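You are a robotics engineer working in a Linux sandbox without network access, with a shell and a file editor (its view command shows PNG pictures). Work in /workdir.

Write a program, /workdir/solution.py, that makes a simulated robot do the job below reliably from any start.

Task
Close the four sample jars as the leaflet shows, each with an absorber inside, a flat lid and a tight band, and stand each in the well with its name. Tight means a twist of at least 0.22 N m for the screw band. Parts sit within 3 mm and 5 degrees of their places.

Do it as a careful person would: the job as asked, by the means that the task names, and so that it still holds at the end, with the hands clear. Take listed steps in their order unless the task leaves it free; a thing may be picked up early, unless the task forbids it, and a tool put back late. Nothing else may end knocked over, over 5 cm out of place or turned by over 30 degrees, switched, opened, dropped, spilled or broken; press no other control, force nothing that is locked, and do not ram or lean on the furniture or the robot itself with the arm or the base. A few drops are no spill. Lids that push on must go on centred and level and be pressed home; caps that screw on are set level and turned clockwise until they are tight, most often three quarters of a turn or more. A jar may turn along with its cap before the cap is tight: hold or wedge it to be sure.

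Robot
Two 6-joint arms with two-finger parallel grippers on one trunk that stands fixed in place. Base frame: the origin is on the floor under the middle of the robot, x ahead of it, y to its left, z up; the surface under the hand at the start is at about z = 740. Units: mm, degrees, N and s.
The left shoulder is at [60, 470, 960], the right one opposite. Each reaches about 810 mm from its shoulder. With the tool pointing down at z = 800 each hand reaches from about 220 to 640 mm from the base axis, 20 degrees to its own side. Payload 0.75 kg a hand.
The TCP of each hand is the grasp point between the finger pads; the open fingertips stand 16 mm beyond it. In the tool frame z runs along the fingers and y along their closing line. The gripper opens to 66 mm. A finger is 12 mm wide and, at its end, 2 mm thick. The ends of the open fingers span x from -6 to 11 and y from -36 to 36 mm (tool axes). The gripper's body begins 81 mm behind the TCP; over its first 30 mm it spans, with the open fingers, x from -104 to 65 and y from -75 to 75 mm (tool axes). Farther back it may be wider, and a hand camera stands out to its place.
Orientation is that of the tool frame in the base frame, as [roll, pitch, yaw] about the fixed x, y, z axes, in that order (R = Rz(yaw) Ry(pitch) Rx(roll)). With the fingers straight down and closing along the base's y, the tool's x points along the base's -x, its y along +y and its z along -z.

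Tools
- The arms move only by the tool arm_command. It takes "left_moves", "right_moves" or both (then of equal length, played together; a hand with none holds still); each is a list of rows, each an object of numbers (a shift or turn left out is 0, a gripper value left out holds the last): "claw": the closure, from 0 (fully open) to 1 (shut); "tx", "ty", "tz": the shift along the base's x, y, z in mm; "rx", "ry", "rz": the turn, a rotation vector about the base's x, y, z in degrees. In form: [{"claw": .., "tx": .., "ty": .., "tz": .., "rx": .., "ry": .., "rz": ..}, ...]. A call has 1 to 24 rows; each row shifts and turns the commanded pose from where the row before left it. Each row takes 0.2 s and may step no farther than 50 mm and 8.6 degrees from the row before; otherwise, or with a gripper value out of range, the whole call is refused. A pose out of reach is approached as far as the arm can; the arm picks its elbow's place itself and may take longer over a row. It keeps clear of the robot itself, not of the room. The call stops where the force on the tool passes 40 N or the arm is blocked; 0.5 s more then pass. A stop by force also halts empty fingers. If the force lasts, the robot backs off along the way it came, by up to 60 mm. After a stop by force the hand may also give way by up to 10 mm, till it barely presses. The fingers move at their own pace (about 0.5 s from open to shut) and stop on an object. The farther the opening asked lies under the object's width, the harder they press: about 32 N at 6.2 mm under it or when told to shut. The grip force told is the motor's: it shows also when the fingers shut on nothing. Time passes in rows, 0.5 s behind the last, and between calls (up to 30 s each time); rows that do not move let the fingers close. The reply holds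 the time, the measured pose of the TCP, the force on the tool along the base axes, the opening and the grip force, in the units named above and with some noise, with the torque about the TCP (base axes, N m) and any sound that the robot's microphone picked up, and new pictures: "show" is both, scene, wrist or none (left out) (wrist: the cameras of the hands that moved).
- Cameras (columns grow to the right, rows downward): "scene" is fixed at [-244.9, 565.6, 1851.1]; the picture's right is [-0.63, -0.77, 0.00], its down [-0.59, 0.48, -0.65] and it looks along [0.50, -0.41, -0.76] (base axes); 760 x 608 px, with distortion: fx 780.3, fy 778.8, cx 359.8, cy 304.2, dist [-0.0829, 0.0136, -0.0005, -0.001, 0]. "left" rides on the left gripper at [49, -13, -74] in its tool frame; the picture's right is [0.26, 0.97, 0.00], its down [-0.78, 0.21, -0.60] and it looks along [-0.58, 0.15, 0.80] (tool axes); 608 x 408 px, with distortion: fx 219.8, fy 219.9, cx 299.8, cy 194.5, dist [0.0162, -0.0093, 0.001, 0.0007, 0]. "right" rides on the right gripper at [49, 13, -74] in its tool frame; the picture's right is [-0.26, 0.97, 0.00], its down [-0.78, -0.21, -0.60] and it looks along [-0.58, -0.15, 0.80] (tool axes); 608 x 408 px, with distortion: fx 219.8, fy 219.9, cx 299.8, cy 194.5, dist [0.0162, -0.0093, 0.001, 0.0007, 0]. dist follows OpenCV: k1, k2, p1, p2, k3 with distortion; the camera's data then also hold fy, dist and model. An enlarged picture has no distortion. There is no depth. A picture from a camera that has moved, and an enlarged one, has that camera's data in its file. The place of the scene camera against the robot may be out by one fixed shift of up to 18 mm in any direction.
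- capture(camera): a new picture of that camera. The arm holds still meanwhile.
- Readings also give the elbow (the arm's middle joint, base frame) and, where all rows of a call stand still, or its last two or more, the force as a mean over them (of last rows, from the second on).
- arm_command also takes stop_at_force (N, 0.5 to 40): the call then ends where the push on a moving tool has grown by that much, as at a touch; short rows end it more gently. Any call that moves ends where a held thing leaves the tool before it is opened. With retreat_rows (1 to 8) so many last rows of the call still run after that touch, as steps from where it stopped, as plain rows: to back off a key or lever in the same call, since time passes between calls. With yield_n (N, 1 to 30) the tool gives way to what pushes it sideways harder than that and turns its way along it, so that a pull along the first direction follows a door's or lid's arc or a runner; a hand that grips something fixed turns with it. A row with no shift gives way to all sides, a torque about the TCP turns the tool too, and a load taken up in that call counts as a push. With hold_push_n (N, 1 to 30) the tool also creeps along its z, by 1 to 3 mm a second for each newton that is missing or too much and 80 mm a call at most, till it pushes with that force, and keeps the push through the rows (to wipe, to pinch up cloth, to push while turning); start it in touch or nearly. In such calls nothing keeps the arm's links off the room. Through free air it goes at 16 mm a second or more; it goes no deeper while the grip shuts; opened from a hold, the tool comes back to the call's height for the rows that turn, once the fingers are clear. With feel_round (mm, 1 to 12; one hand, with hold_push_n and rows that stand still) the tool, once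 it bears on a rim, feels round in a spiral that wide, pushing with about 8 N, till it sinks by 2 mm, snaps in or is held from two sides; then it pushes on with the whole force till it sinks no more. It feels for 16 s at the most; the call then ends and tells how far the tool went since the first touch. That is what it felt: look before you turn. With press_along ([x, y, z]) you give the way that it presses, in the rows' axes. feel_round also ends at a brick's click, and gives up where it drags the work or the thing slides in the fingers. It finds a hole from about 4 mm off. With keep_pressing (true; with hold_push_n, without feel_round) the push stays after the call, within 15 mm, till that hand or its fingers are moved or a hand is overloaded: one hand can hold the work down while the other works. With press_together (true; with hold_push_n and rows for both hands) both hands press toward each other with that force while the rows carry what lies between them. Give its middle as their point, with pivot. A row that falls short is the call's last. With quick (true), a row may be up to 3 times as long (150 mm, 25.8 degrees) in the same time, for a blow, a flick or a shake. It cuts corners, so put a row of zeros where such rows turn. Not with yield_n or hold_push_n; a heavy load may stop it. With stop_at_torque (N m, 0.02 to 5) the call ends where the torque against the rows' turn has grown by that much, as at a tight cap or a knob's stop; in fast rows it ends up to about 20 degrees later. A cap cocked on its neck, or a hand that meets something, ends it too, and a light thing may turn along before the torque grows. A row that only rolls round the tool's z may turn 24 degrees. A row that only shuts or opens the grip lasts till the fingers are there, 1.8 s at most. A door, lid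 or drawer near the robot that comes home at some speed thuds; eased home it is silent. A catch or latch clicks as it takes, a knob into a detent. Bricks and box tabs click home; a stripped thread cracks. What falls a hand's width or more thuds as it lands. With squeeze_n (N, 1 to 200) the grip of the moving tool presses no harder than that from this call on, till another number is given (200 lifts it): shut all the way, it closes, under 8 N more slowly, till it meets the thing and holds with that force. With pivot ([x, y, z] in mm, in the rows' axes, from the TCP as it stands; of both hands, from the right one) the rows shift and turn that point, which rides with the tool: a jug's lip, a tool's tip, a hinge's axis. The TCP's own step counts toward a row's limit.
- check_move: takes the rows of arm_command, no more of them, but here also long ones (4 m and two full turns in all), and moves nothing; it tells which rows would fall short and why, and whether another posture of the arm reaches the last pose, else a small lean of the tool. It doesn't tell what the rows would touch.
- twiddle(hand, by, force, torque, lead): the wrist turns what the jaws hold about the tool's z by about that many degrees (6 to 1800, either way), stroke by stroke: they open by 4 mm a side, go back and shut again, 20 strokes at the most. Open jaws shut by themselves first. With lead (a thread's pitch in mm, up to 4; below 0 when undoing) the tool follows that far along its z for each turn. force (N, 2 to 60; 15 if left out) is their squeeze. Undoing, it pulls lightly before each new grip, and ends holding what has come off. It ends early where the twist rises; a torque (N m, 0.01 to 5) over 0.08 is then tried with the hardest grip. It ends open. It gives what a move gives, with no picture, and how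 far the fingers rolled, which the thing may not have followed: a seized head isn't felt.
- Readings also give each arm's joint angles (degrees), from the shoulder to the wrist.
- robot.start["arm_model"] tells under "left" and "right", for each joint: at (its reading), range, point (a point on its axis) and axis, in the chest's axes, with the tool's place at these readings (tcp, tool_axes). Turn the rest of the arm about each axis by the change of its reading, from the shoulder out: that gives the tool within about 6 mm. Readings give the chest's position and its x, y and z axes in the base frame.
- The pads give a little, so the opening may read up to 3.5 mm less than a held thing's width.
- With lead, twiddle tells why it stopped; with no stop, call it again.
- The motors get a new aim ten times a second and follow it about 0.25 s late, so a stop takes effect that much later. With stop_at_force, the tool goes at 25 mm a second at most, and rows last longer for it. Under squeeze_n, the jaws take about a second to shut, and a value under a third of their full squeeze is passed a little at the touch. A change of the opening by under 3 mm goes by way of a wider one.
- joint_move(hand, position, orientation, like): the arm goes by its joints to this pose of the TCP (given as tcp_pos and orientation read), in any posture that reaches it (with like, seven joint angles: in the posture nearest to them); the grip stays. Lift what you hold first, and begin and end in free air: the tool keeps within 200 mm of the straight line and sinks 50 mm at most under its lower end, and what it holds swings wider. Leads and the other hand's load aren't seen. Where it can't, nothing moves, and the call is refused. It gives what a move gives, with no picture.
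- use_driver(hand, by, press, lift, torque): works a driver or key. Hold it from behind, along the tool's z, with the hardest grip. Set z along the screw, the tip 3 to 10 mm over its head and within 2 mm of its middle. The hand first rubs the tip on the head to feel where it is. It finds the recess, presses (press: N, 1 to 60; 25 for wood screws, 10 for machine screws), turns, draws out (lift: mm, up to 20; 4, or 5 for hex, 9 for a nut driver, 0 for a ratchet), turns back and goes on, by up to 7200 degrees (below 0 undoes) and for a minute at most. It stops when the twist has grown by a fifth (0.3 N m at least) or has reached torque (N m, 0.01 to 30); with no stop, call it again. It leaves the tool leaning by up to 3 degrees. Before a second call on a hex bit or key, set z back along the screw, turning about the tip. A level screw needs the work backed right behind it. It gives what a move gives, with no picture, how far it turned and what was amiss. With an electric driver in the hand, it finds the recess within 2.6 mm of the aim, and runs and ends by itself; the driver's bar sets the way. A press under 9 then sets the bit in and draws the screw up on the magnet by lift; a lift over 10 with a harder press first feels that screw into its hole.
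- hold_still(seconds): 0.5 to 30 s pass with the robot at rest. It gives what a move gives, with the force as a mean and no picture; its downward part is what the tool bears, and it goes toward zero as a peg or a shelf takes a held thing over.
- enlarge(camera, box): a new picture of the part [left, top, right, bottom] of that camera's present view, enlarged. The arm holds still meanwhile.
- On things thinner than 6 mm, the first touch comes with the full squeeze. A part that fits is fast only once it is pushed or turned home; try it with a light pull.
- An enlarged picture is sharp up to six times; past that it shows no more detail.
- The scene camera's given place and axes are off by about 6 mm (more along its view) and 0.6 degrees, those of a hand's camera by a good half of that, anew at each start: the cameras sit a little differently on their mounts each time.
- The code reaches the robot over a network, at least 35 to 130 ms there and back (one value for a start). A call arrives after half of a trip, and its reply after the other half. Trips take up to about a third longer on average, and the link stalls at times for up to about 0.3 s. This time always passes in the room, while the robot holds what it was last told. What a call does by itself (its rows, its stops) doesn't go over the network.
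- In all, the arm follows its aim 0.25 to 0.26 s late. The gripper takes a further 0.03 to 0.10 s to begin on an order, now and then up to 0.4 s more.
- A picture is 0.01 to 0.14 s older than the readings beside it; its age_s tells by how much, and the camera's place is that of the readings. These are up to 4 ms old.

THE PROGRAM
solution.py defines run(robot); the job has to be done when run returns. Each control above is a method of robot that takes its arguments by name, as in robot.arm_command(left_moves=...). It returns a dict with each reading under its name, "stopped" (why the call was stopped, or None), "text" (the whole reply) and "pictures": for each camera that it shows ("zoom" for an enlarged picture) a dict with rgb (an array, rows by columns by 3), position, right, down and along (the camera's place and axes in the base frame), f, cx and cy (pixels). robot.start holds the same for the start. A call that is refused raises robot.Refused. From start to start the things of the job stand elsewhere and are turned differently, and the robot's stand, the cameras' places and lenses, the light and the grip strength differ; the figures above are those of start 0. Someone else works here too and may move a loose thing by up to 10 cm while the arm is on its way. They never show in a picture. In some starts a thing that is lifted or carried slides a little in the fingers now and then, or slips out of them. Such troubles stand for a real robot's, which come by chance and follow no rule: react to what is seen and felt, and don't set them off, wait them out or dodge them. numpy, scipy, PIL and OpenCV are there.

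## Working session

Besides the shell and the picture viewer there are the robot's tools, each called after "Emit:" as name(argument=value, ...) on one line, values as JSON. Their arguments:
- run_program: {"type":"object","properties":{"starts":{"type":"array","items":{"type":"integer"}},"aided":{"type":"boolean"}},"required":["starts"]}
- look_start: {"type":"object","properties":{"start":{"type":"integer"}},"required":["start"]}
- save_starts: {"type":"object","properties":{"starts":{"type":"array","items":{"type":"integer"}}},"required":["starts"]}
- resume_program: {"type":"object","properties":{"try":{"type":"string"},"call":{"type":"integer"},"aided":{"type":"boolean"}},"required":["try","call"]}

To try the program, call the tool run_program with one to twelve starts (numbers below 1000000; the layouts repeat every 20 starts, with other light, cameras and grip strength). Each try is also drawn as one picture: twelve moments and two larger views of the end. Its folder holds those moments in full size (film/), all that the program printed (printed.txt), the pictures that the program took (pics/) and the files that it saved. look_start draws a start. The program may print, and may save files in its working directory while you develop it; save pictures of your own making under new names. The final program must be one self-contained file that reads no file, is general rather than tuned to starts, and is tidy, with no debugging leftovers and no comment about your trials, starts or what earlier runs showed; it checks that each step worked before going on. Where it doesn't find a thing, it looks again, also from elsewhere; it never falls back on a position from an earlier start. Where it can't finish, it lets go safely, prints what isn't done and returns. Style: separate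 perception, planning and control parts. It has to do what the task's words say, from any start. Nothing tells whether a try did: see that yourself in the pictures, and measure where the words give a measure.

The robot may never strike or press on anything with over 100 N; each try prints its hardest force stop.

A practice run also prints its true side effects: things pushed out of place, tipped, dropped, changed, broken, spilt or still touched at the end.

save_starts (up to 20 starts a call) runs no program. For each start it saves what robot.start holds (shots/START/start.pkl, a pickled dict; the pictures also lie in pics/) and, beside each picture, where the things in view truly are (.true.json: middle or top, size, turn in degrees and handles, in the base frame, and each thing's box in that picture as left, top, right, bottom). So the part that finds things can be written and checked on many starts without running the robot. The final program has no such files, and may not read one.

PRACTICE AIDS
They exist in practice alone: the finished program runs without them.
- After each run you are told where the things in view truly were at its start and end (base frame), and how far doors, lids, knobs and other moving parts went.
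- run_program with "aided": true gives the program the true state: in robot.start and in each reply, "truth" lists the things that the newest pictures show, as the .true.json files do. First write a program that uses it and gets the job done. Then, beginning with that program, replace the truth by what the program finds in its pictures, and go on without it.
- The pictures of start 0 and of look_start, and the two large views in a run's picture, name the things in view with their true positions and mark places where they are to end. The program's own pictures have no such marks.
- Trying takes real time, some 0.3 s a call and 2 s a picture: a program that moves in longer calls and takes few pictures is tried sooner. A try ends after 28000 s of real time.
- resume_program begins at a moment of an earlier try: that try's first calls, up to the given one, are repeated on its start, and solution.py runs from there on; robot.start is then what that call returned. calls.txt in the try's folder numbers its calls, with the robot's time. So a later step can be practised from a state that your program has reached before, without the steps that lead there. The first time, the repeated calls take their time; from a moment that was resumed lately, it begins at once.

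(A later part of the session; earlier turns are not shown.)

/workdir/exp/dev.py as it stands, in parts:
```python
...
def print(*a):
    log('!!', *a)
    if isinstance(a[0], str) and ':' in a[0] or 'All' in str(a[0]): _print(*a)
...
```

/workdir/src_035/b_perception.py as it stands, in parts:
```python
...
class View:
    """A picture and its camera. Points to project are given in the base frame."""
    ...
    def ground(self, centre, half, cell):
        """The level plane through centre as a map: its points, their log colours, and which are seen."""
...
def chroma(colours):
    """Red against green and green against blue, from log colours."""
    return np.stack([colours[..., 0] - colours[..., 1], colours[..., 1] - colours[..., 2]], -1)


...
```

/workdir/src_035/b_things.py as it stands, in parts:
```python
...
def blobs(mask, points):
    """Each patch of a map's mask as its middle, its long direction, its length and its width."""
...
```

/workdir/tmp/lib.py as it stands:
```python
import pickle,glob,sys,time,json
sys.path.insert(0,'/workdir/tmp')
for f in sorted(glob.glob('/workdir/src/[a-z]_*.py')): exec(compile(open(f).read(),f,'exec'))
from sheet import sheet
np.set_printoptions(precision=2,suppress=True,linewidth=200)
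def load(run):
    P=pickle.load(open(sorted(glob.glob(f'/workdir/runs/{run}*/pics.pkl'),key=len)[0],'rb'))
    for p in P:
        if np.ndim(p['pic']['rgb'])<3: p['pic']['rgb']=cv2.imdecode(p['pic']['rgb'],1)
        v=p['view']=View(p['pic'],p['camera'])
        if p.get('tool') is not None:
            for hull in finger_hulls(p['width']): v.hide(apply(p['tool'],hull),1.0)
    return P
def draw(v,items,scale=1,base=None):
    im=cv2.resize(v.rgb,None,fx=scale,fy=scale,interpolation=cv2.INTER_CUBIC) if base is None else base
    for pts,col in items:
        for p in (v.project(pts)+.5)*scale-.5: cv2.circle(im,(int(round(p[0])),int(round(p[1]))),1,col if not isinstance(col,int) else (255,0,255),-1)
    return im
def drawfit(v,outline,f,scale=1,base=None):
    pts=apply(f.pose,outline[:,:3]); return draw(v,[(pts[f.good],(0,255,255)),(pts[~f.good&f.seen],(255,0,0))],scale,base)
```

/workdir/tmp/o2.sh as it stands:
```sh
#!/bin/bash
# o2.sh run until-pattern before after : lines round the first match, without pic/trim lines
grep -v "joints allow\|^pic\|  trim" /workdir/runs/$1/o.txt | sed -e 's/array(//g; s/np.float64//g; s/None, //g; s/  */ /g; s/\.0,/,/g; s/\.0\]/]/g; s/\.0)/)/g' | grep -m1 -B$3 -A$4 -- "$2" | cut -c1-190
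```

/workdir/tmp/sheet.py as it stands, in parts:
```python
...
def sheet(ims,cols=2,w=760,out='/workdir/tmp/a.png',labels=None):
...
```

Emit:
run_program(starts=[109,119])

```text
start 109: the program ran to its end; ended at 225 s after 136 calls; force stops 0; side effects: none; picture: runs/038_start109/film.png
truly, at the start (base frame, mm): jar holder middle [553.0, 84.0, 753.0], turned 0.0 degrees; tomato jar middle [377.0, 4.0, 769.0], turned -53.0 degrees; small absorber sachet middle [560.0, 471.0, 760.0], turned -91.0 degrees; flat lid middle [462.0, -172.0, 766.0], turned -85.0 degrees; spinach jar middle [472.0, 351.0, 784.0], turned -66.0 degrees; small absorber sachet middle [559.0, 415.0, 760.0], turned -91.0 degrees; flat lid middle [551.0, -164.0, 766.0], turned -85.0 degrees; pumpkin jar middle [616.0, 505.0, 777.0], turned -178.0 degrees; small absorber sachet middle [558.0, 359.0, 760.0], turned -91.0 degrees; flat lid middle [559.0, -252.0, 766.0], turned -85.0 degrees; beet jar middle [370.0, 301.0, 784.0], turned -35.0 degrees; small absorber sachet middle [557.0, 303.0, 760.0], turned -91.0 degrees; flat lid middle [567.0, -341.0, 766.0], turned -85.0 degrees; screw band middle [686.0, -239.0, 747.0], turned 156.0 degrees; screw band middle [309.0, -271.0, 755.0], turned -150.0 degrees; screw band middle [431.0, -308.0, 762.0], turned 58.0 degrees
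truly, at the end (base frame, mm): jar holder middle [553.0, 84.0, 753.0], turned 0.0 degrees; tomato jar middle [377.0, 4.0, 769.0], turned -53.0 degrees; small absorber sachet middle [560.0, 471.0, 760.0], turned -91.0 degrees; spinach jar middle [472.0, 351.0, 784.0], turned -66.0 degrees; small absorber sachet middle [559.0, 415.0, 760.0], turned -91.0 degrees; flat lid middle [551.0, -164.0, 766.0], turned -85.0 degrees; pumpkin jar middle [616.0, 505.0, 777.0], turned -178.0 degrees; small absorber sachet middle [558.0, 359.0, 760.0], turned -91.0 degrees; flat lid middle [559.0, -252.0, 766.0], turned -85.0 degrees; beet jar middle [370.0, 301.0, 784.0], turned -35.0 degrees; small absorber sachet middle [557.0, 303.0, 760.0], turned -91.0 degrees; flat lid middle [567.0, -341.0, 766.0], turned -85.0 degrees; screw band middle [686.0, -239.0, 747.0], turned 156.0 degrees; screw band middle [309.0, -271.0, 755.0], turned -150.0 degrees; screw band middle [431.0, -308.0, 762.0], turned 58.0 degrees; screw band middle [374.0, -440.0, 747.0], turned 106.0 degrees

start 119: the program ran to its end; ended at 223 s after 136 calls; force stops 0; side effects: none; picture: runs/038_start119/film.png
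truly, at the start (base frame, mm): jar holder middle [479.0, 77.0, 753.0], turned 178.0 degrees; tomato jar middle [685.0, 425.0, 769.0], turned 113.0 degrees; small absorber sachet middle [568.0, 436.0, 760.0], turned -87.0 degrees; flat lid middle [451.0, -102.0, 766.0], turned -93.0 degrees; spinach jar middle [480.0, 341.0, 784.0], turned 177.0 degrees; small absorber sachet middle [571.0, 380.0, 760.0], turned -87.0 degrees; flat lid middle [540.0, -107.0, 766.0], turned -93.0 degrees; pumpkin jar middle [467.0, 518.0, 769.0], turned 179.0 degrees; small absorber sachet middle [574.0, 324.0, 760.0], turned -87.0 degrees; flat lid middle [536.0, -195.0, 766.0], turned -93.0 degrees; beet jar middle [324.0, 146.0, 769.0], turned 81.0 degrees; small absorber sachet middle [577.0, 268.0, 760.0], turned -87.0 degrees; flat lid middle [532.0, -284.0, 766.0], turned -93.0 degrees; screw band middle [352.0, -154.0, 762.0], turned -20.0 degrees; screw band middle [344.0, -310.0, 762.0], turned 49.0 degrees; screw band middle [443.0, -285.0, 762.0], turned -117.0 degrees
truly, at the end (base frame, mm): jar holder middle [479.0, 77.0, 753.0], turned 178.0 degrees; tomato jar middle [685.0, 425.0, 769.0], turned 113.0 degrees; small absorber sachet middle [568.0, 436.0, 760.0], turned -87.0 degrees; flat lid middle [451.0, -102.0, 766.0], turned -93.0 degrees; spinach jar middle [480.0, 341.0, 784.0], turned 177.0 degrees; small absorber sachet middle [571.0, 380.0, 760.0], turned -87.0 degrees; flat lid middle [540.0, -107.0, 766.0], turned -93.0 degrees; pumpkin jar middle [467.0, 518.0, 769.0], turned 179.0 degrees; small absorber sachet middle [574.0, 324.0, 760.0], turned -87.0 degrees; flat lid middle [536.0, -195.0, 766.0], turned -93.0 degrees; beet jar middle [324.0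, 146.0, 769.0], turned 81.0 degrees; small absorber sachet middle [577.0, 268.0, 760.0], turned -87.0 degrees; flat lid middle [532.0, -284.0, 766.0], turned -93.0 degrees; screw band middle [352.0, -154.0, 762.0], turned -20.0 degrees; screw band middle [344.0, -310.0, 762.0], turned 49.0 degrees; screw band middle [443.0, -285.0, 762.0], turned -117.0 degrees
```

```bash
cd /workdir; grep -hv "text" runs/038_start1*/o.txt | cut -c1-400
```

```text
plain
  elbow want [-0.31 -1.54] 
   dz [-0.3 -2.1 -2.1 -2.  -0.  -0.3 -0.   0.8  1.1  0.3  1.2  0.2 -0.  -1.  -3.8 -1.8] 
   dr [-0.  -0.7 -0.2 -0.9  0.4 -0.1 -0.1 -0.1 -0.3  0.2  0.4  0.2  0.2  0.1 -1.3 -0.3]
  wrist want [-0.46 -0.24] 
   dz [-0.2  0.8  0.2 -3.4 -0.2  0.2  0.2  0.2  1.1  0.1  0.5  2.2  1.   0.3] 
   dr [-0.1 -0.9  0.1 -2.1 -0.4 -0.   0.1  0.   0.6  0.1  1.4  1.2  0.5  0.2]
roll
  elbow want [-0.31 -1.54] 
   dz [-2.9 -1.2 -2.6  0.3 -2.1 -0.1  1.2  3.1  0.1  0.3  3.5 -0.5  0.5 -2.8 -2.9 -1.5] 
   dr [ 0.1 -0.4 -0.7 -0.  -0.3 -0.5  0.2  1.3 -0.6 -0.2  0.8  0.6  0.4 -0.1 -1.2 -0.2]
  wrist want [-0.46 -0.24] 
   dz [-0.4  0.7 -1.7 -0.  -1.4 -0.4  1.7  1.5 -1.8 -0.3  0.2  1.3  0.5  0.1] 
   dr [-0.8 -0.3 -0.6 -0.3 -0.8 -0.7  0.9  0.7  0.3 -0.3  0.4  0.9  0.6  0.4]
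yaw
  elbow want [-0.31 -1.54] 
   dz [-3.6 -1.1 -0.9 -2.7 -0.   2.2  0.1  0.7  1.9  2.1  1.9 -1.7 -1.4 -0.5 -0.2 -0.9] 
   dr [-0.4 -0.  -0.2 -0.8  0.1  1.1 -0.1  0.   0.2  0.7  0.5 -0.4 -0.3  0.1  0.2  0.1]
  wrist want [-0.46 -0.25] 
   dz [-2.9  0.3 -0.6 -1.2  2.3  0.  -0.4  1.4  1.5 -2.  -0.1  1.  -1.6  1.3] 
   dr [-1.1  0.  -0.6 -0.5 -0.3  0.2  0.   0.4  0.6  0.5 -0.1  0.3  0.6  0.9]
joint
  elbow want [-0.3  -1.54] 
   dz [-2.7 -2.8 -0.9 -0.7 -1.3 -0.  -0.1  0.2  2.2  2.2  0.   1.6  0.3 -0.4 -2.8 -0. ] 
   dr [-1.7 -0.6 -0.4  0.  -0.  -0.1 -0.4 -0.1 -0.1  0.9 -0.5  0.7  0.4  0.2 -0.9 -0.1]
  wrist want [-0.46 -0.25] 
   dz [-2.5  0.  -0.1 -0.5  0.2  0.2  0.1  0.   0.3  0.2  1.3  0.9  0.6  0.9] 
   dr [-0.8 -0.1 -0.2 -1.8  0.1  0.   0.1 -0.1  0.1  0.1  0.8  0.6  0.1  2.1]
end real 91 cpu 2 calls 136 pics 0
plain
  elbow want [-0.31 -1.54] 
   dz [-0.7 -0.4 -3.  -2.2 -0.2 -0.1 -0.   0.1  1.8  0.4  3.   0.  -0.4 -0.4 -1.5 -2.3] 
   dr [ 0.5  0.1 -0.9 -0.5 -0.1 -0.   0.1 -0.5  0.2  0.1  0.7  0.   0.7 -0.2  0.1 -0.8]
  wrist want [-0.46 -0.25] 
   dz [-1.6 -3.  -2.   0.1  0.9  0.4  0.2  0.8  0.5  0.1  1.6 -0.2 -0.   2.2] 
   dr [-0.6 -1.2 -1.2  0.  -1.9  0.2  0.3  0.2  0.9  0.1  2.2 -0.  -0.   0.9]
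roll
  elbow want [-0.3  -1.54] 
   dz [-2.  -2.  -2.  -2.  -3.1 -0.1  1.8  0.5  1.8  3.4  0.5  0.1 -0.2 -2.4 -0.6 -0.9] 
   dr [ 0.  -0.4 -0.3 -0.4 -1.  -1.1  0.3  0.5  0.   1.2 -0.5  1.3 -0.4 -0.   0.1  0. ]
  wrist want [-0.46 -0.25] 
   dz [-1.3 -1.1 -1.5 -1.1 -0.1 -0.8  0.7  0.1  0.1  0.7  0.1  1.4  1.3 -1.4] 
   dr [-0.9 -0.6 -1.8 -0.1 -0.3 -1.5  1.1  0.4  0.1  1.3  0.1  0.4  1.7 -0.9]
yaw
  elbow want [-0.3  -1.54] 
   dz [-1.1 -2.  -0.1 -1.3 -3.8 -0.1  1.2  1.7  1.4  1.5  0.5  0.4  0.2 -0.1 -0.9 -3.6] 
   dr [-0.2 -0.4  0.4 -0.3 -1.3 -0.   0.   0.1  0.5  0.1  0.1  0.4  0.4  0.9 -0.3 -0.8]
  wrist want [-0.46 -0.25] 
   dz [-0.6 -1.7  0.1 -0.1 -0.3  0.3 -0.1  0.2 -0.2  0.2  0.2  2.4  0.1 -0.6] 
   dr [-0.6 -1.6  0.2  0.  -0.  -0.9  0.1  0.5 -0.   0.2  0.2  2.   0.1  0.6]
joint
  elbow want [-0.3  -1.54] 
   dz [-2.5 -0.3 -2.1 -0.2 -2.5 -0.2 -0.1 -0.1  0.2  0.9  0.7  0.3  0.1 -0.7 -1.3 -1.7] 
   dr [-1.5  0.2 -0.9  0.2 -0.7 -0.  -0.1 -0.4  0.3 -0.3  0.1  0.2  0.2  0.7 -0.5 -0.4]
  wrist want [-0.46 -0.24] 
   dz [-0.7 -0.1 -1.   0.6 -0.1 -0.2 -0.1 -0.   0.   0.1  0.4  0.1  0.5  0.1] 
   dr [-0.4 -0.1 -2.2  0.9 -0.  -0.1 -0.1 -0.   0.  -0.1  0.6  0.1  0.4  0.1]
end real 93 cpu 2 calls 136 pics 0
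```

```bash
cd /workdir/tmp; cat > s1.py <<'EOF'
from lib import *
fs=['035_start115/pics/321_zoom.png','035_start115/pics/323_zoom.png','035_start115/pics/328_zoom.png']+[f.split('runs/')[1] for f in sorted(glob.glob('/workdir/runs/035_start118/pics/3[89]?_zoom.png'))[:3]]
sheet([cv2.imread('/workdir/runs/'+f)[...,::-1] for f in fs],3,1500,labels=fs)
EOF
python s1.py; cat sheet.py; ./o2.sh 035_start115 "near None TRUE (\[5[89]" 12 14;  ./o2.sh 035_start118 "near None TRUE (\[493" 6 8
```

```text
import sys,glob
from PIL import Image, ImageDraw
def sheet(ims,cols=2,w=760,out='/workdir/tmp/a.png',labels=None):
    ims=[Image.open(i).convert('RGB') if isinstance(i,str) else (i if isinstance(i,Image.Image) else Image.fromarray(i)) for i in ims]
    ims=[i.resize((w,int(i.height*w/i.width)),Image.LANCZOS) if i.width!=w else i for i in ims]
    H=max(i.height for i in ims); rows=(len(ims)+cols-1)//cols
    W=Image.new('RGB',(w*cols,H*rows)); D=ImageDraw.Draw(W)
    for k,i in enumerate(ims):
        W.paste(i,(w*(k%cols),H*(k//cols)))
        if labels: D.text((w*(k%cols)+3,H*(k//cols)+2),str(labels[k]),fill=(255,255,0))
    W.save(out)
if __name__=='__main__':
    sheet(sys.argv[3:],int(sys.argv[1]),int(sys.argv[2]),labels=[f.split('/')[-1] for f in sys.argv[3:]])
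 holder None TRUE ([369, 93, 753], 171, 0)
 RELEASE left sachet [426.84, 123.83, 813.65] tilt 34.5 TRUE ([421, 124, 806], 135, 125) None None
 grip 33.5 -> 33.3 at [432.21 129.14 823.96] lean 55 F [-2.4 0.5 0. ] q [ 25. 54. 67. 49. 89. -125.]
===== add_sachet ['spinach'] call 311 real 520 cpu 35
 near None TRUE ([424, 126, 787], 140, 180)
 near None TRUE ([424, 126, 787], 140, 180)
 refit None moved None TRUE ([386, -100, 762], 49, 0)
 refit ('band', [318.9, 45. , 765.3]), 'tilt', 20.3, 'q', 0.66) moved [-0.7 -2.2 2. ] TRUE ([386, -100, 762], 49, 0)
 refit None moved None TRUE ([386, -100, 762], 49, 0)
 refit None moved None TRUE ([386, -100, 762], 49, 0)
 refit ('band', [336.2, 106.3, 763. ]), 'tilt', 20.1, 'q', 0.69) moved [ 0.2 -0.6 -1.1] TRUE ([386, -100, 762], 49, 0)
 refit ('band', [437.4, 99.1, 760.8]), 'tilt', 13.7, 'q', 0.78) moved [ 0. -0.3 -1.3] TRUE ([386, -100, 762], 49, 0)
 near None TRUE ([580, 447, 760], -75, 90)
 near None TRUE ([580, 447, 760], -75, 90)
 refit None moved None TRUE ([386, -100, 762], 49, 0)
 refit None moved None TRUE ([386, -100, 762], 49, 0)
 refit None moved None TRUE ([386, -100, 762], 49, 0)
 refit None moved None TRUE ([386, -100, 762], 49, 0)
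 refit None moved None TRUE ([386, -100, 762], 49, 0)
 refit None moved None TRUE ([386, -100, 762], 49, 0)
 near None TRUE ([594, 393, 760], -75, 90)
 near None TRUE ([594, 393, 760], -75, 90)
 refit None moved None TRUE ([386, -100, 762], 49, 0)
 near None TRUE ([580, 447, 760], -75, 90)
 near None TRUE ([580, 447, 760], -75, 90)
 refit None moved None TRUE ([386, -100, 762], 49, 0)
 refit None moved None TRUE ([386, -100, 762], 49, 0)
 grip 0.0 -> 24.3 at [505.75 366.58 780.25] lean 20 F [ 7. -2. -0.1] q [ 17. 29. 110. -22. 26. 52.]
 held ('sachet', [415.2, 131.4, 838.6]), 'tilt', 35, 'q', 0.8) in tool [ 3.35 0. 11.82] w 24.3
 holder ([374.1, 70.6, 765.7]), 8.6, 75, (0.85)) TRUE ([374, 71, 753], 9, 0)
 RELEASE left sachet [415.11, 131.69, 813.23] tilt 34.8 TRUE ([411, 130, 804], 120, 125) None None
 grip 33.3 -> 33.6 at [421.88 135.76 822.52] lean 55 F [-2.4 0.9 1.6] q [ 26. 60. 54. 45. 101. -126.]
===== add_sachet ['tomato'] call 372 real 600 cpu 35
 near None TRUE ([493, 422, 760], -77, 90)
 near None TRUE ([493, 422, 760], -77, 90)
 refit None moved None TRUE ([345, -157, 762], 34, 0)
 refit ('band', [411.1, 132.7, 762.5]), 'tilt', 23, 'q', 0.64) moved [ 1.6 -0.5 -0.7] TRUE ([345, -157, 762], 34, 0)
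 refit None moved None TRUE ([345, -157, 762], 34, 0)
 refit None moved None TRUE ([345, -157, 762], 34, 0)
 refit None moved None TRUE ([345, -157, 762], 34, 0)
 refit None moved None TRUE ([345, -157, 762], 34, 0)
 near None TRUE ([493, 422, 760], -77, 90)
```

View /workdir/tmp/a.png

```text
read_image /workdir/tmp/a.png failed: ret.returncode=1, ret.stderr=b'convert: the picture is 4500x2022 pixels; each side may be at most 4096\n'
```

```bash
cd /workdir/tmp; sed -i 's/,3,1500/,3,500/' s1.py; python s1.py
```

```text
(no output)
```

View /workdir/tmp/a.png

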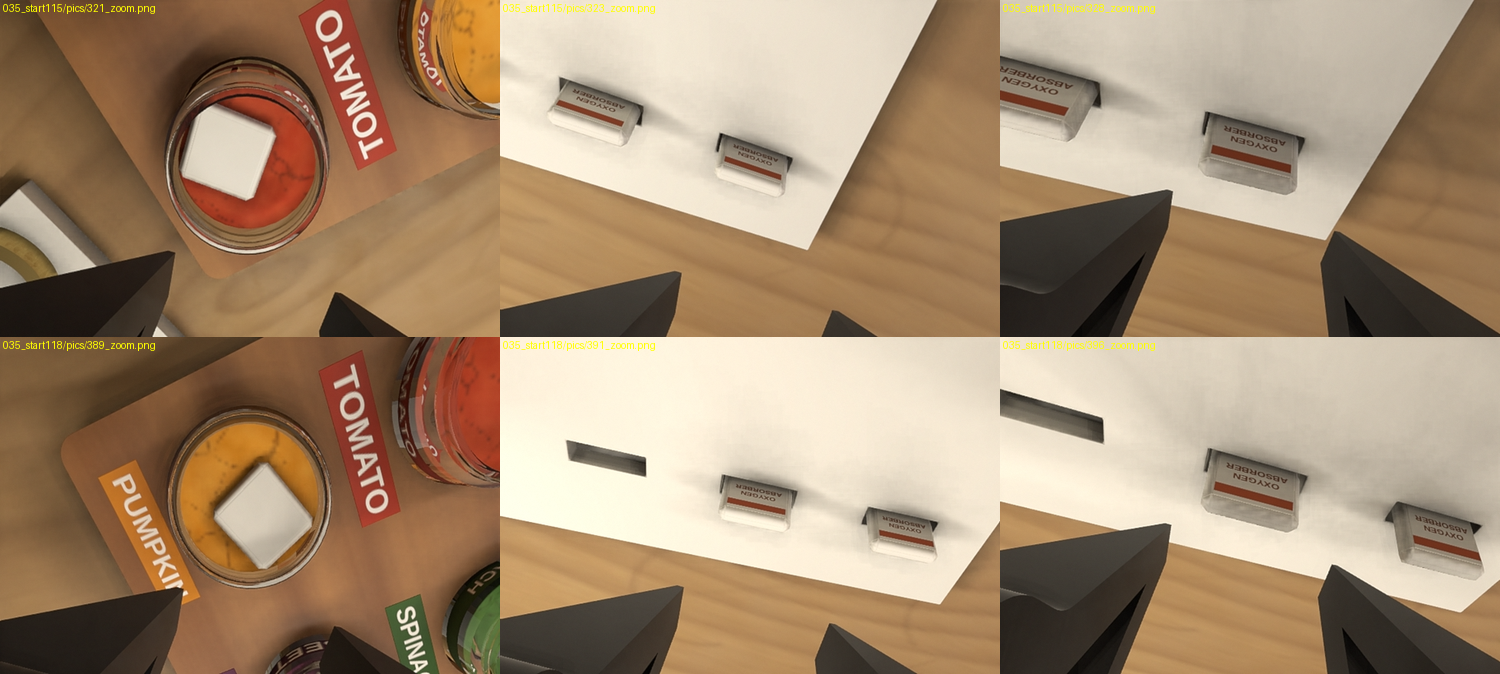

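```bash
cd /workdir/tmp; grep -n "^pic\|near None" ../runs/035_start115/o.txt | sed -n 64,82p | cut -c1-120; grep -n "^pic\|near None" ../runs/035_start118/o.txt | grep -m2 -B1 "near None TRUE (\[493" | cut -c1-120; ls ../runs/035_start115/pics | sed -n 120,170p | tr '\n' ' '; cat > s2.py <<'EOF'
from lib import *
def view(f):
    d=json.load(open(f.replace('.png','.json'))); d['rgb']=cv2.imread(f)[...,::-1].copy(); return d
print({k:v for k,v in view('/workdir/runs/035_start115/pics/323_zoom.png').items() if k!='rgb'})
EOF
python s2.py
```

```text
261:pic 63 t=482 call=282 add_sachet/has_sachet/look_in
263:pic 64 t=487 call=284 add_sachet/choose/inspect
266:pic 65 t=492 call=288 add_sachet/pick
272:pic 66 t=520 call=303 add_sachet/glance
277:pic 67 t=536 call=311 add_sachet/has_sachet/look_in
279:pic 68 t=540 call=313 add_sachet/choose/inspect
280:  near None TRUE ([424.0, 126.0, 787.0], 140.0, 180)
281:pic 69 t=542 call=315 add_sachet/choose/inspect
282:  near None TRUE ([424.0, 126.0, 787.0], 140.0, 180)
283:pic 70 t=547 call=317 add_sachet/choose/inspect
290:pic 71 t=552 call=319 add_sachet/choose/inspect
291:  near None TRUE ([580.0, 447.0, 760.0], -75.0, 90)
292:pic 72 t=554 call=321 add_sachet/choose/inspect
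293:  near None TRUE ([580.0, 447.0, 760.0], -75.0, 90)
294:pic 73 t=557 call=323 add_sachet/choose/inspect
301:pic 74 t=562 call=325 add_sachet/choose/inspect
302:  near None TRUE ([594.0, 393.0, 760.0], -75.0, 90)
303:pic 75 t=564 call=327 add_sachet/choose/inspect
304:  near None TRUE ([594.0, 393.0, 760.0], -75.0, 90)
300:pic 75 t=610 call=374 add_sachet/choose/inspect
301:  near None TRUE ([493.0, 422.0, 760.0], -77.0, 90)
302:pic 76 t=612 call=376 add_sachet/choose/inspect
303:  near None TRUE ([493.0, 422.0, 760.0], -77.0, 90)
10055_zoom.png 10057_left.json 10057_left.png 10059_zoom.json 10059_zoom.png 1005_zoom.json 1005_zoom.png 10061_zoom.json 10061_zoom.png 10063_left.json 10063_left.png 10065_zoom.json 10065_zoom.png 10067_zoom.json 10067_zoom.png 10069_left.json 10069_left.png 10071_zoom.json 10071_zoom.png 10073_zoom.json 10073_zoom.png 10075_left.json 10075_left.png 10077_zoom.json 10077_zoom.png 10079_zoom.json 10079_zoom.png 1007_left.json 1007_left.png 10081_left.json 10081_left.png 10083_zoom.json 10083_zoom.png 10085_zoom.json 10085_zoom.png 10087_left.json 10087_left.png 10089_zoom.json 10089_zoom.png 10091_zoom.json 10091_zoom.png 10093_left.json 10093_left.png 10095_zoom.json 10095_zoom.png 10097_zoom.json 10097_zoom.png 10099_left.json 10099_left.png 1009_zoom.json 1009_zoom.png {'position': [480.1, 460.5, 920.3], 'right': [-0.5335, 0.8436, -0.0608], 'down': [0.4525, 0.3453, 0.8222], 'along': [0.7146, 0.4111, -0.566], 'f': 554.3, 'cx': 313.7, 'cy': 457.3, 'age_s': 0.044}
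```

```bash
cd /workdir/tmp; cat > s2.py <<'EOF'
from lib import *
def view(f):
    d=json.load(open(f.replace('.png','.json'))); d['rgb']=cv2.imread(f)[...,::-1].copy(); return View(d)
ims=[];lab=[]
for run,ns,c in (('115',range(330,345),(587,420)),('118',range(385,397),(493,422))):
  for n in ns:
    f=f'/workdir/runs/035_start{run}/pics/{n}_zoom.png'
    if not glob.glob(f): continue
    v=view(f); points,colours,seen=v.ground(np.r_[c,768.],60,0.4); red=cv2.morphologyEx(((chroma(colours)[...,0]>0.4)&seen).astype(np.uint8),cv2.MORPH_OPEN,np.ones((2,2)))
    print(run,n,[(m[:2].round(),round(l,1),round(w,1)) for m,a,l,w in blobs(red,points) if l>10])
    ims+=[np.clip(np.exp(colours)-10,0,255).astype(np.uint8),np.dstack([np.clip(chroma(colours)[...,0]*255,0,255).astype(np.uint8),red*255,red*0])]; lab+=[f'{run} {n}']*2
sheet(ims[:20],6,250,labels=lab)
EOF
python s2.py
```

```text
118 389 []
118 391 [(array([502., 369.]), np.float64(14.8), np.float64(1.8)), (array([487., 418.]), np.float64(19.6), np.float64(1.7))]
118 396 [(array([503., 369.]), np.float64(15.1), np.float64(2.2)), (array([488., 417.]), np.float64(18.9), np.float64(2.1))]
```

View /workdir/tmp/a.png

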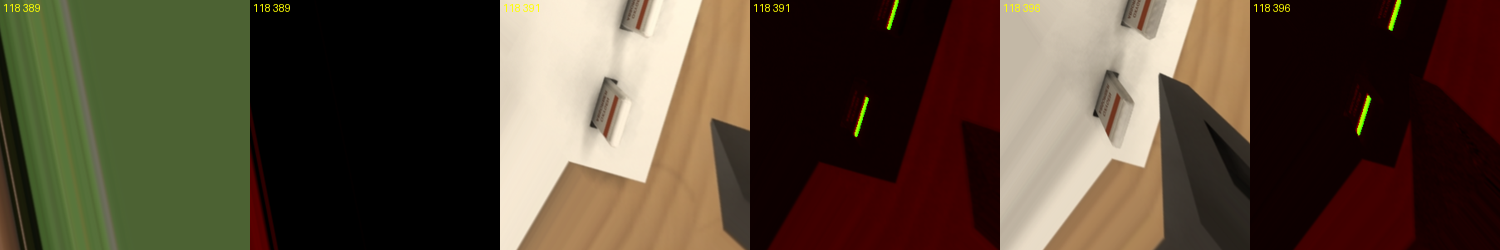

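```bash
cd /workdir/tmp; cat > s1.py <<'EOF'
from lib import *
def pics(run): return sorted(glob.glob(f'/workdir/runs/035_start{run}/pics/*.png'),key=lambda f:int(f.split('/')[-1].split('_')[0]))
fs=[]
for run,a,b in (('115',350,375),('118',415,432)): fs+=[f for f in pics(run) if a<=int(f.split('/')[-1].split('_')[0])<=b][:8 if run=='115' else 4]
sheet(fs,4,380,labels=[f[-26:] for f in fs])
EOF
python s1.py
```

```text
(no output)
```

View /workdir/tmp/a.png

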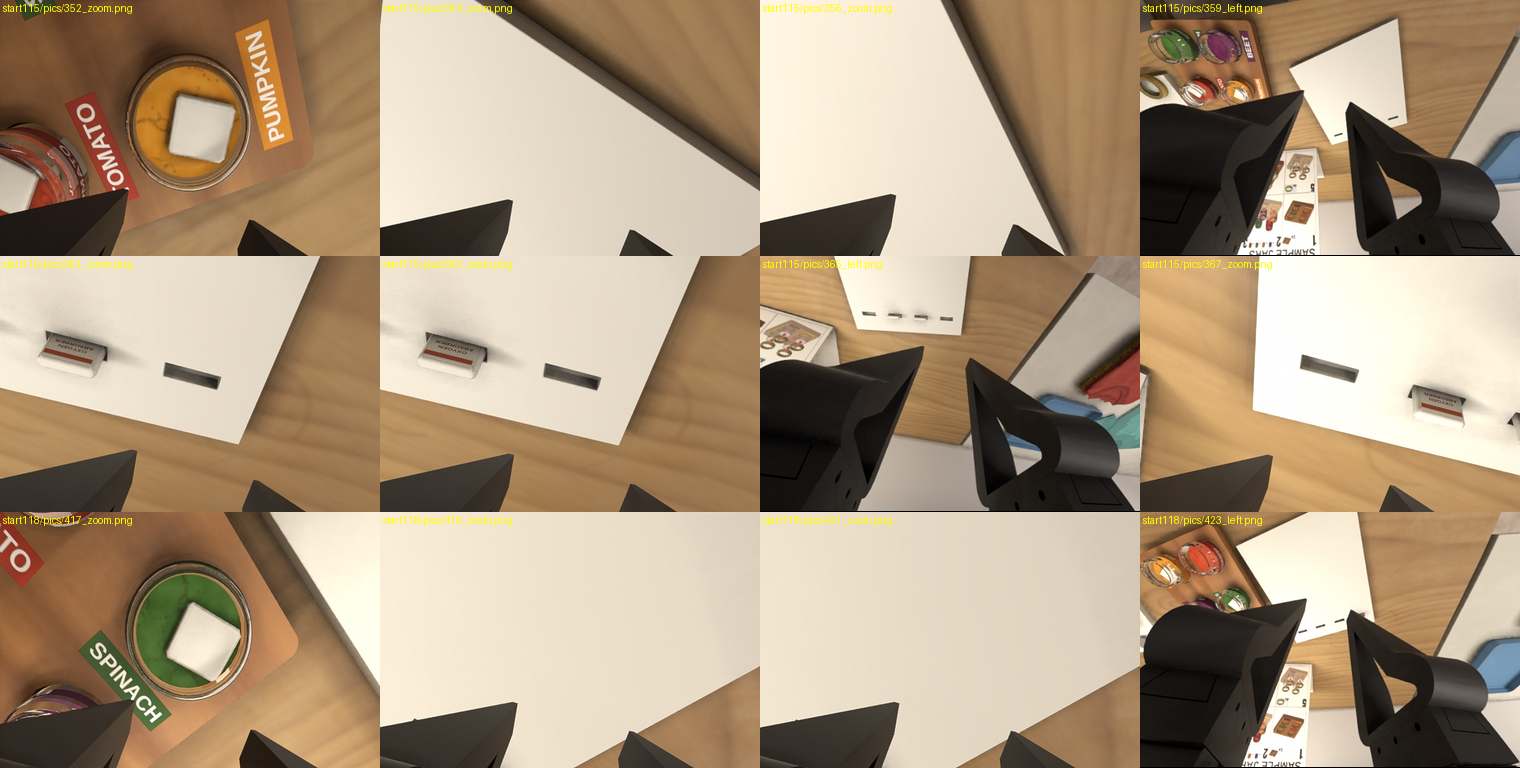

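```bash
cd /workdir/tmp; grep -n "^!!\|=====" ../runs/035_start110/o.txt | sed -n 18,45p | cut -c1-120; grep -B22 -m1 "not ready" ../runs/035_start110/o.txt | grep -v trim | sed -e 's/array(//g; s/np.float64//g; s/None, //g; s/  */ /g' | cut -c1-170
```

```text
398:===== add_lid ['pumpkin'] call 549 real 1516 cpu 42
424:===== <lambda> [] call 591 real 1574 cpu 45
427:===== add_band ['spinach'] call 593 real 1577 cpu 45
486:===== add_band ['tomato'] call 689 real 1738 cpu 50
516:===== add_band ['beet'] call 740 real 1830 cpu 52
546:===== add_band ['pumpkin'] call 789 real 1920 cpu 56
561:!! Setback: the pumpkin jar is not ready for its band.
582:!! Setback: the pumpkin jar is not ready for its band.
603:!! Setback: the pumpkin jar is not ready for its band.
624:!! Setback: the pumpkin jar is not ready for its band.
631:===== <lambda> [] call 905 real 2122 cpu 70
634:===== tighten ['beet'] call 909 real 2129 cpu 70
656:===== tighten ['spinach'] call 945 real 2199 cpu 71
684:===== tighten ['tomato'] call 1004 real 2306 cpu 72
719:===== return_holder [] call 1084 real 2458 cpu 73
729:===== rest ['left'] call 1112 real 2526 cpu 77
730:===== rest ['right'] call 1113 real 2528 cpu 77
731:!! Not done: the pumpkin jar has no band.
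 RELEASE right band [413.56, 32.38, 819.67] tilt 1.1 TRUE ([413.0, 33.0, 815.0], 129.0, 4) ([414.0, 31.0, 807.0], -47.0, 1) [-1.0, 2.0, 8.0]
 grip 66.0 -> 66.0 at [412.92 32.33 828.61] lean 16 F [2.6 3.7 1.5] q [56. 51. 55. -4. 58. -3.]
pic 154 t=1313 call=788 add_band/cover/topmost/examine/look_in
pic 155 t=1313 call=789 add_band/cover/topmost/examine/glance
 holder ([372. , 72.5, 766.2]), -6.2, 190, (0.84)) TRUE ([371.0, 73.0, 753.0], -6.0, 0)
 seated ('band', [413.7, 32.3, 815.7]), 'tilt', 0.1, 'q', 0.97) TRUE ([413.0, 33.0, 809.0], 129.0, 0)
===== add_band ['pumpkin'] call 789 real 1920 cpu 56
pic 156 t=1315 call=791 add_band/cover/topmost/examine/look_in
pic 157 t=1315 call=792 add_band/cover/topmost/examine/glance
 holder ([372. , 72.1, 765.7]), -6.2, 321, (0.92)) TRUE ([371.0, 73.0, 753.0], -6.0, 0)
 seated ('lid', [321.8, 42.3, 808.5]), 'tilt', 0.2, 'q', 0.92) TRUE ([321.0, 42.0, 807.0], -59.0, 0)
pic 158 t=1322 call=795 add_band/cover/choose/inspect
 near ('band', [ 480.9, -228.4, 768.5]), 'tilt', 0.1, 'q', 0.97) TRUE ([413.0, 33.0, 809.0], 129.0, 0)
pic 159 t=1326 call=798 add_band/cover/lay_on/pick
 refit ('band', [ 480.5, -228.5, 768.5]), 'tilt', 0.1, 'q', 0.97) moved [-0.4 -0.2 -0. ] TRUE ([413.0, 33.0, 809.0], 129.0, 0)
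 grip 0.0 -> 57.3 at [ 483.16 -227.59 776.16] lean 5 F [6.2 4.3 1.3] q [30. 39. 89. -0. 47. -2.]
pic 160 t=1342 call=808 add_band/cover/lay_on/examine/look_in
pic 161 t=1342 call=809 add_band/cover/lay_on/examine/glance
 holder ([372.3, 71.8, 765.6]), -6.2, 273, (0.93)) TRUE ([371.0, 73.0, 753.0], -6.0, 0)
 seated ('lid', [321.9, 42.1, 809. ]), 'tilt', 3.8, 'q', 0.99) TRUE ([321.0, 42.0, 807.0], -59.0, 0)
!! Setback: the pumpkin jar is not ready for its band.
```

```bash
cd /workdir/tmp; for r in 111 112 114 117; do echo "#### $r"; grep "^!!\|=====" ../runs/035_start$r/o.txt | grep -B1 "^!!" | grep -v "^--" | cut -c1-130; done
```

```text
#### 111
===== fetch_holder [] call 55 real 157 cpu 26
!! Setback: the holder is not yet in reach.
!! Setback: the fingers missed the holder.
!! Setback: the left arm stopped: stopped in row 1 (left hand): the force on the tool passed its limit at 40 N (the readings are f
===== stand_jar ['tomato'] call 154 real 333 cpu 40
!! Setback: no way to grasp the jar.
!! Setback: no way to grasp the jar.
!! Setback: no way to grasp the jar.
!! Setback: no way to grasp the jar.
===== add_band ['beet'] call 445 real 1394 cpu 60
!! Setback: the beet jar is not ready for its band.
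!! Setback: the beet jar is not ready for its band.
!! Setback: the beet jar is not ready for its band.
!! Setback: the beet jar is not ready for its band.
===== rest ['right'] call 785 real 1998 cpu 103
!! Not done: the tomato jar is not in its well; the beet jar has no band.
#### 112
===== stand_jar ['tomato'] call 172 real 314 cpu 28
!! Setback: the left arm stopped: stopped in row 7 (left hand): the held thing left the tool; the commanded pose is now the measur
!! Setback: no jar is to be found.
===== add_lid ['spinach'] call 487 real 1530 cpu 106
!! Setback: the spinach jar is not ready for its lid.
!! Setback: the left arm stopped: stopped in row 10 (left hand): the force on the tool passed its limit at 45 N (the readings are 
!! Setback: no way to put the lid down.
!! Setback: no way to put the lid down.
!! Setback: the spinach jar is not ready for its lid.
!! Setback: the spinach jar is not ready for its lid.
!! Setback: the spinach jar is not ready for its lid.
===== add_band ['pumpkin'] call 688 real 1919 cpu 128
!! Setback: the band is no longer where it was.
!! Setback: the pumpkin jar is not ready for its band.
!! Setback: the band is not in the fingers as it should be.
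!! Setback: the band is not in the fingers as it should be.
!! Setback: the band is not in the fingers as it should be.
!! Setback: the pumpkin jar is not ready for its band.
!! Setback: the pumpkin jar is not ready for its band.
===== rest ['right'] call 902 real 2521 cpu 175
!! Not done: the tomato jar is not in its well; the spinach jar has no lid; the pumpkin jar has no band.
#### 114
===== add_band ['beet'] call 690 real 1757 cpu 59
!! Setback: the fingers missed the band.
!! Setback: the fingers missed the band.
!! Setback: the right arm stopped: stopped in row 4 (right hand): the force on the tool passed its limit at 40 N (the readings are
!! Setback: the right arm stopped: stopped in row 4 (right hand): the force on the tool passed its limit at 40 N (the readings are
!! Setback: the right arm stopped: stopped in row 3 (right hand): the force on the tool passed its limit at 40 N (the readings are
!! Setback: the right arm stopped: stopped in row 4 (right hand): the force on the tool passed its limit at 40 N (the readings are
!! Setback: the fingers missed the band.
===== rest ['right'] call 1002 real 2395 cpu 75
!! Not done: the beet jar has no band.
#### 117
===== stand_jar ['spinach'] call 125 real 251 cpu 26
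!! Setback: no way to grasp the jar.
!! Setback: no way to grasp the jar.
!! Setback: no way to grasp the jar.
!! Setback: no way to grasp the jar.
===== tighten ['pumpkin'] call 758 real 1835 cpu 62
!! Setback: the band on the pumpkin jar is not tight.
===== rest ['right'] call 866 real 2031 cpu 67
!! Not done: the spinach jar is not in its well.
```

```bash
cd /workdir/tmp; ./o2.sh 035_start111 "not yet in reach" 42 24 | grep -v "^ *(" | cut -c1-170; echo; ./o2.sh 035_start114 "fingers missed the band" 6 22
```

```text
 refit None moved None TRUE ([314, -281, 747], 20, 0)
 refit ('band', [ 416.5, -273.9, 765.7]), 'tilt', 27.1, 'q', 0.78) moved [-0.3 0.9 1.3] TRUE ([424, -276, 762], 108, 0)
 refit ('band', [384.8, -28.2, 758.4]), 'tilt', 15.4, 'q', 0.69) moved [ 0.2 0.1 -0.6] TRUE ([368, -142, 757], 100, 22)
 refit ('band', [468.9, 4.1, 763.9]), 'tilt', 23, 'q', 0.61) moved [-0.4 -0.2 0.4] TRUE ([368, -142, 757], 100, 22)
 refit None moved None TRUE ([368, -142, 757], 100, 22)
 refit None moved None TRUE ([424, -276, 762], 108, 0)
 refit None moved None TRUE ([424, -276, 762], 108, 0)
 refit None moved None TRUE ([368, -142, 757], 100, 22)
 refit None moved None TRUE ([314, -281, 747], 20, 0)
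 refit None moved None TRUE ([368, -142, 757], 100, 22)
 refit None moved None TRUE ([424, -276, 762], 108, 0)
survey 
===== fetch_holder [] call 55 real 157 cpu 26
 holder ([416. , 30.9, 766.3]), 110.9, 469, (0.88)) TRUE ([422, 33, 753], 111, 0)
 refit ('band', [351.3, 55.2, 761.4]), 'tilt', 12.3, 'q', 0.74) moved [-0.2 -0.3 0.3] TRUE ([368, -142, 757], 100, 22)
 refit None moved None TRUE ([368, -142, 757], 100, 22)
 refit None moved None TRUE ([368, -142, 757], 100, 22)
 refit None moved None TRUE ([368, -142, 757], 100, 22)
 refit None moved None TRUE ([368, -142, 757], 100, 22)
 refit None moved None TRUE ([368, -142, 757], 100, 22)
 holder ([416.4, 31.2, 766.4]), 111, 431, (0.89)) TRUE ([422, 33, 753], 111, 0)
 grip 52.0 -> 52.0 at [399.86 52.11 933.12] lean 8 F [ 2. -3.4 5.9] q [51. 33. 66. -2. 72. -2.]
 grip 0.0 -> 29.4 at [393.7 69.16 774.38] lean 0 F [-0.2 1.1 0.1] q [ 51. 47. 72. -2. 60. -21.]
 grip 50.0 -> 49.8 at [379.09 106.25 774.33] lean 0 F [ 8.7 -11.5 -6.2] q [ 49. 41. 85. -2. 53. -22.]
 holder ([400.6, 66.1, 766.4]), 110.8, 426, (0.91)) TRUE ([406, 68, 753], 111, 0)
!! Setback: the holder is not yet in reach.
 grip 50.0 -> 49.8 at [397.71 73.58 933.14] lean 0 F [-13.8 17.8 -3.7] q [50. 36. 61. -2. 82. -2.]
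 holder ([400.4, 65.6, 766.1]), 110.7, 479, (0.91)) TRUE ([406, 68, 753], 111, 0)
 refit ('band', [335.3, 89.9, 763. ]), 'tilt', 7.1, 'q', 0.78) moved [0.3 0.6 0.7] TRUE ([368, -142, 757], 100, 22)
 refit ('band', [417.1, 121.5, 761.7]), 'tilt', 17.2, 'q', 0.63) moved [ 5.2 1.5 -0.3] TRUE ([368, -142, 757], 100, 22)
 refit ('band', [448.7, 36.4, 762.2]), 'tilt', 15.6, 'q', 0.66) moved [ 2. -0.3 -0.9] TRUE ([368, -142, 757], 100, 22)
 refit None moved None TRUE ([368, -142, 757], 100, 22)
 refit None moved None TRUE ([368, -142, 757], 100, 22)
 refit None moved None TRUE ([368, -142, 757], 100, 22)
 holder ([400.4, 65.9, 766.1]), 110.8, 434, (0.91)) TRUE ([406, 68, 753], 111, 0)
 grip 52.0 -> 51.8 at [399.36 67.01 934.06] lean 0 F [-14.3 18.1 -3.2] q [50. 37. 58. -2. 83. -2.]
 grip 0.0 -> 0.0 at [366.18 98.06 783.08] lean 2 F [-8.9 4.6 17.2] q [ 51. 39. 87. -1. 52. -22.]
!! Setback: the fingers missed the holder.
 text 90 stopped in row 1 (left hand): the force on the tool passed its limit at 40 N (the readings are from after the stop); the commanded pose is now the measured one
!! Setback: the left arm stopped: stopped in row 1 (left hand): the force on the tool passed its limit at 40 N (the readings are from after the stop); the commanded pose 
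 grip 52.0 -> 52.0 at [367.57 98.33 783.29] lean 2 F [-0.9 1.4 -0.7] q [ 51. 39. 87. -1. 52. -22.]
 holder None TRUE ([386, 20, 753], 111, 0)
 refit ('band', [396.4, 73.4, 762.5]), 'tilt', 19.9, 'q', 0.7) moved [ 4.6 -2.7 -2.8] TRUE ([368, -142, 757], 100, 22)
 refit None moved None TRUE ([368, -142, 757], 100, 22)
 refit None moved None TRUE ([368, -142, 757], 100, 22)
 refit None moved None TRUE ([368, -142, 757], 100, 22)
 refit None moved None TRUE ([368, -142, 757], 100, 22)
 refit None moved None TRUE ([368, -142, 757], 100, 22)
 holder None TRUE ([386, 20, 753], 111, 0)
 holder ([380.9, 18.4, 766.2]), 110.7, 378, (0.92)) TRUE ([386, 20, 753], 111, 0)

 seated ('lid', [352. , 41.8, 809.9]), 'tilt', 0.1, 'q', 0.97) TRUE ([356, 43, 807], -58, 0)
 near ('band', [ 340.9, -391. , 761.1]), 'tilt', 18.1, 'q', 0.95) TRUE ([353, -388, 756], 32, 19)
 text 698 right hand out of reach, approached as far as the arm can: row 4 (row 4: joint 6 at its end (1 is at the shoulder); short by 8.0 mm and 0.0 degrees)
 refit ('band', [ 339.1, -391.1, 760.6]), 'tilt', 18.2, 'q', 0.98) moved [-1.7 -0.1 -0.4] TRUE ([353, -388, 756], 32, 19)
 text 700 right hand out of reach, approached as far as the arm can: row 16 (row 16: joint 6 at its end (1 is at the shoulder); short by 6.0 mm and 0.0 degrees)
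 grip 0.0 -> 0.0 at [ 319.21 -375.47 770.45] lean 9 F [2.6 0. 7. ] q [ 18. 12. 143. 12. 13. 100.]
!! Setback: the fingers missed the band.
 grip 66.0 -> 65.9 at [ 319.42 -375.31 770.53] lean 9 F [-1.6 1.5 1.9] q [ 18. 12. 143. 12. 13. 100.]
 holder ([393.1, 83. , 766.1]), -96.7, 397, (0.95)) TRUE ([397, 84, 753], -96, 0)
 seated ('lid', [351.9, 42. , 809.4]), 'tilt', 0.1, 'q', 0.98) TRUE ([356, 43, 807], -58, 0)
 near ('band', [ 342. , -373.2, 762.3]), 'tilt', 21.3, 'q', 0.94) TRUE ([354, -371, 757], 71, 22)
 refit ('band', [ 340.5, -373.2, 762.3]), 'tilt', 22, 'q', 0.96) moved [-1.5 0.1 -0. ] TRUE ([354, -371, 757], 71, 22)
 grip 0.0 -> 0.1 at [ 338.68 -374.32 795.65] lean 31 F [0.4 0.3 3.2] q [ 16. 7. 154. 157. 9. -1.]
!! Setback: the fingers missed the band.
 grip 66.0 -> 66.0 at [ 338.37 -373.88 795.53] lean 31 F [-2.7 -0.8 4.2] q [ 16. 7. 154. 156. 9. -1.]
 text 773 right hand out of reach, approached as far as the arm can: row 6 (row 6: the arm is stretched; short by 4.0 mm and 2.0 degrees)
 holder None TRUE ([397, 84, 753], -96, 0)
 holder ([396.9, 89.3, 769.4]), -96.8, 404, (0.96)) TRUE ([397, 84, 753], -96, 0)
 text 778 right hand out of reach, approached as far as the arm can: row 3 (row 3: the arm is stretched; short by 8.0 mm and 3.0 degrees) | stopped in row 4 (right hand): the force on the to
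!! Setback: the right arm stopped: stopped in row 4 (right hand): the force on the tool passed its limit at 40 N (the readings are from after the stop); the commanded pose is now the measure
 grip 66.0 -> 66.0 at [ 467.72 28.5 1056.58] lean 73 F [19.3 12.5 0.5] q [34. 60. 20. 72. 81. 29.]
 text 780 right hand out of reach, approached as far as the arm can: row 3 (row 3: the arm is stretched; short by 6.0 mm and 0.0 degrees) | stopped in row 4 (right hand): the force on the to
!! Setback: the right arm stopped: stopped in row 4 (right hand): the force on the tool passed its limit at 40 N (the readings are from after the stop); the commanded pose is now the measure
 grip 66.0 -> 66.0 at [ 465.33 26.81 1068.2 ] lean 73 F [11.8 6.7 0.9] q [34. 59. 19. 71. 81. 31.]
 text 782 right hand out of reach, approached as far as the arm can: row 3 (row 3: the arm is stretched; short by 5.0 mm and 0.0 degrees) | stopped in row 3 (right hand): the force on the to
!! Setback: the right arm stopped: stopped in row 3 (right hand): the force on the tool passed its limit at 40 N (the readings are from after the stop); the commanded pose is now the measure
 grip 66.0 -> 66.0 at [ 465.95 26.58 1054.62] lean 72 F [20.6 12.6 0.4] q [34. 59. 20. 71. 82. 33.]
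 text 784 right hand out of reach, approached as far as the arm can: row 3 (row 3: the arm is stretched; short by 4.0 mm and 0.0 degrees) | stopped in row 4 (right hand): the force on the to
!! Setback: the right arm stopped: stopped in row 4 (right hand): the force on the tool passed its limit at 40 N (the readings are from after the stop); the commanded pose is now the measure
```

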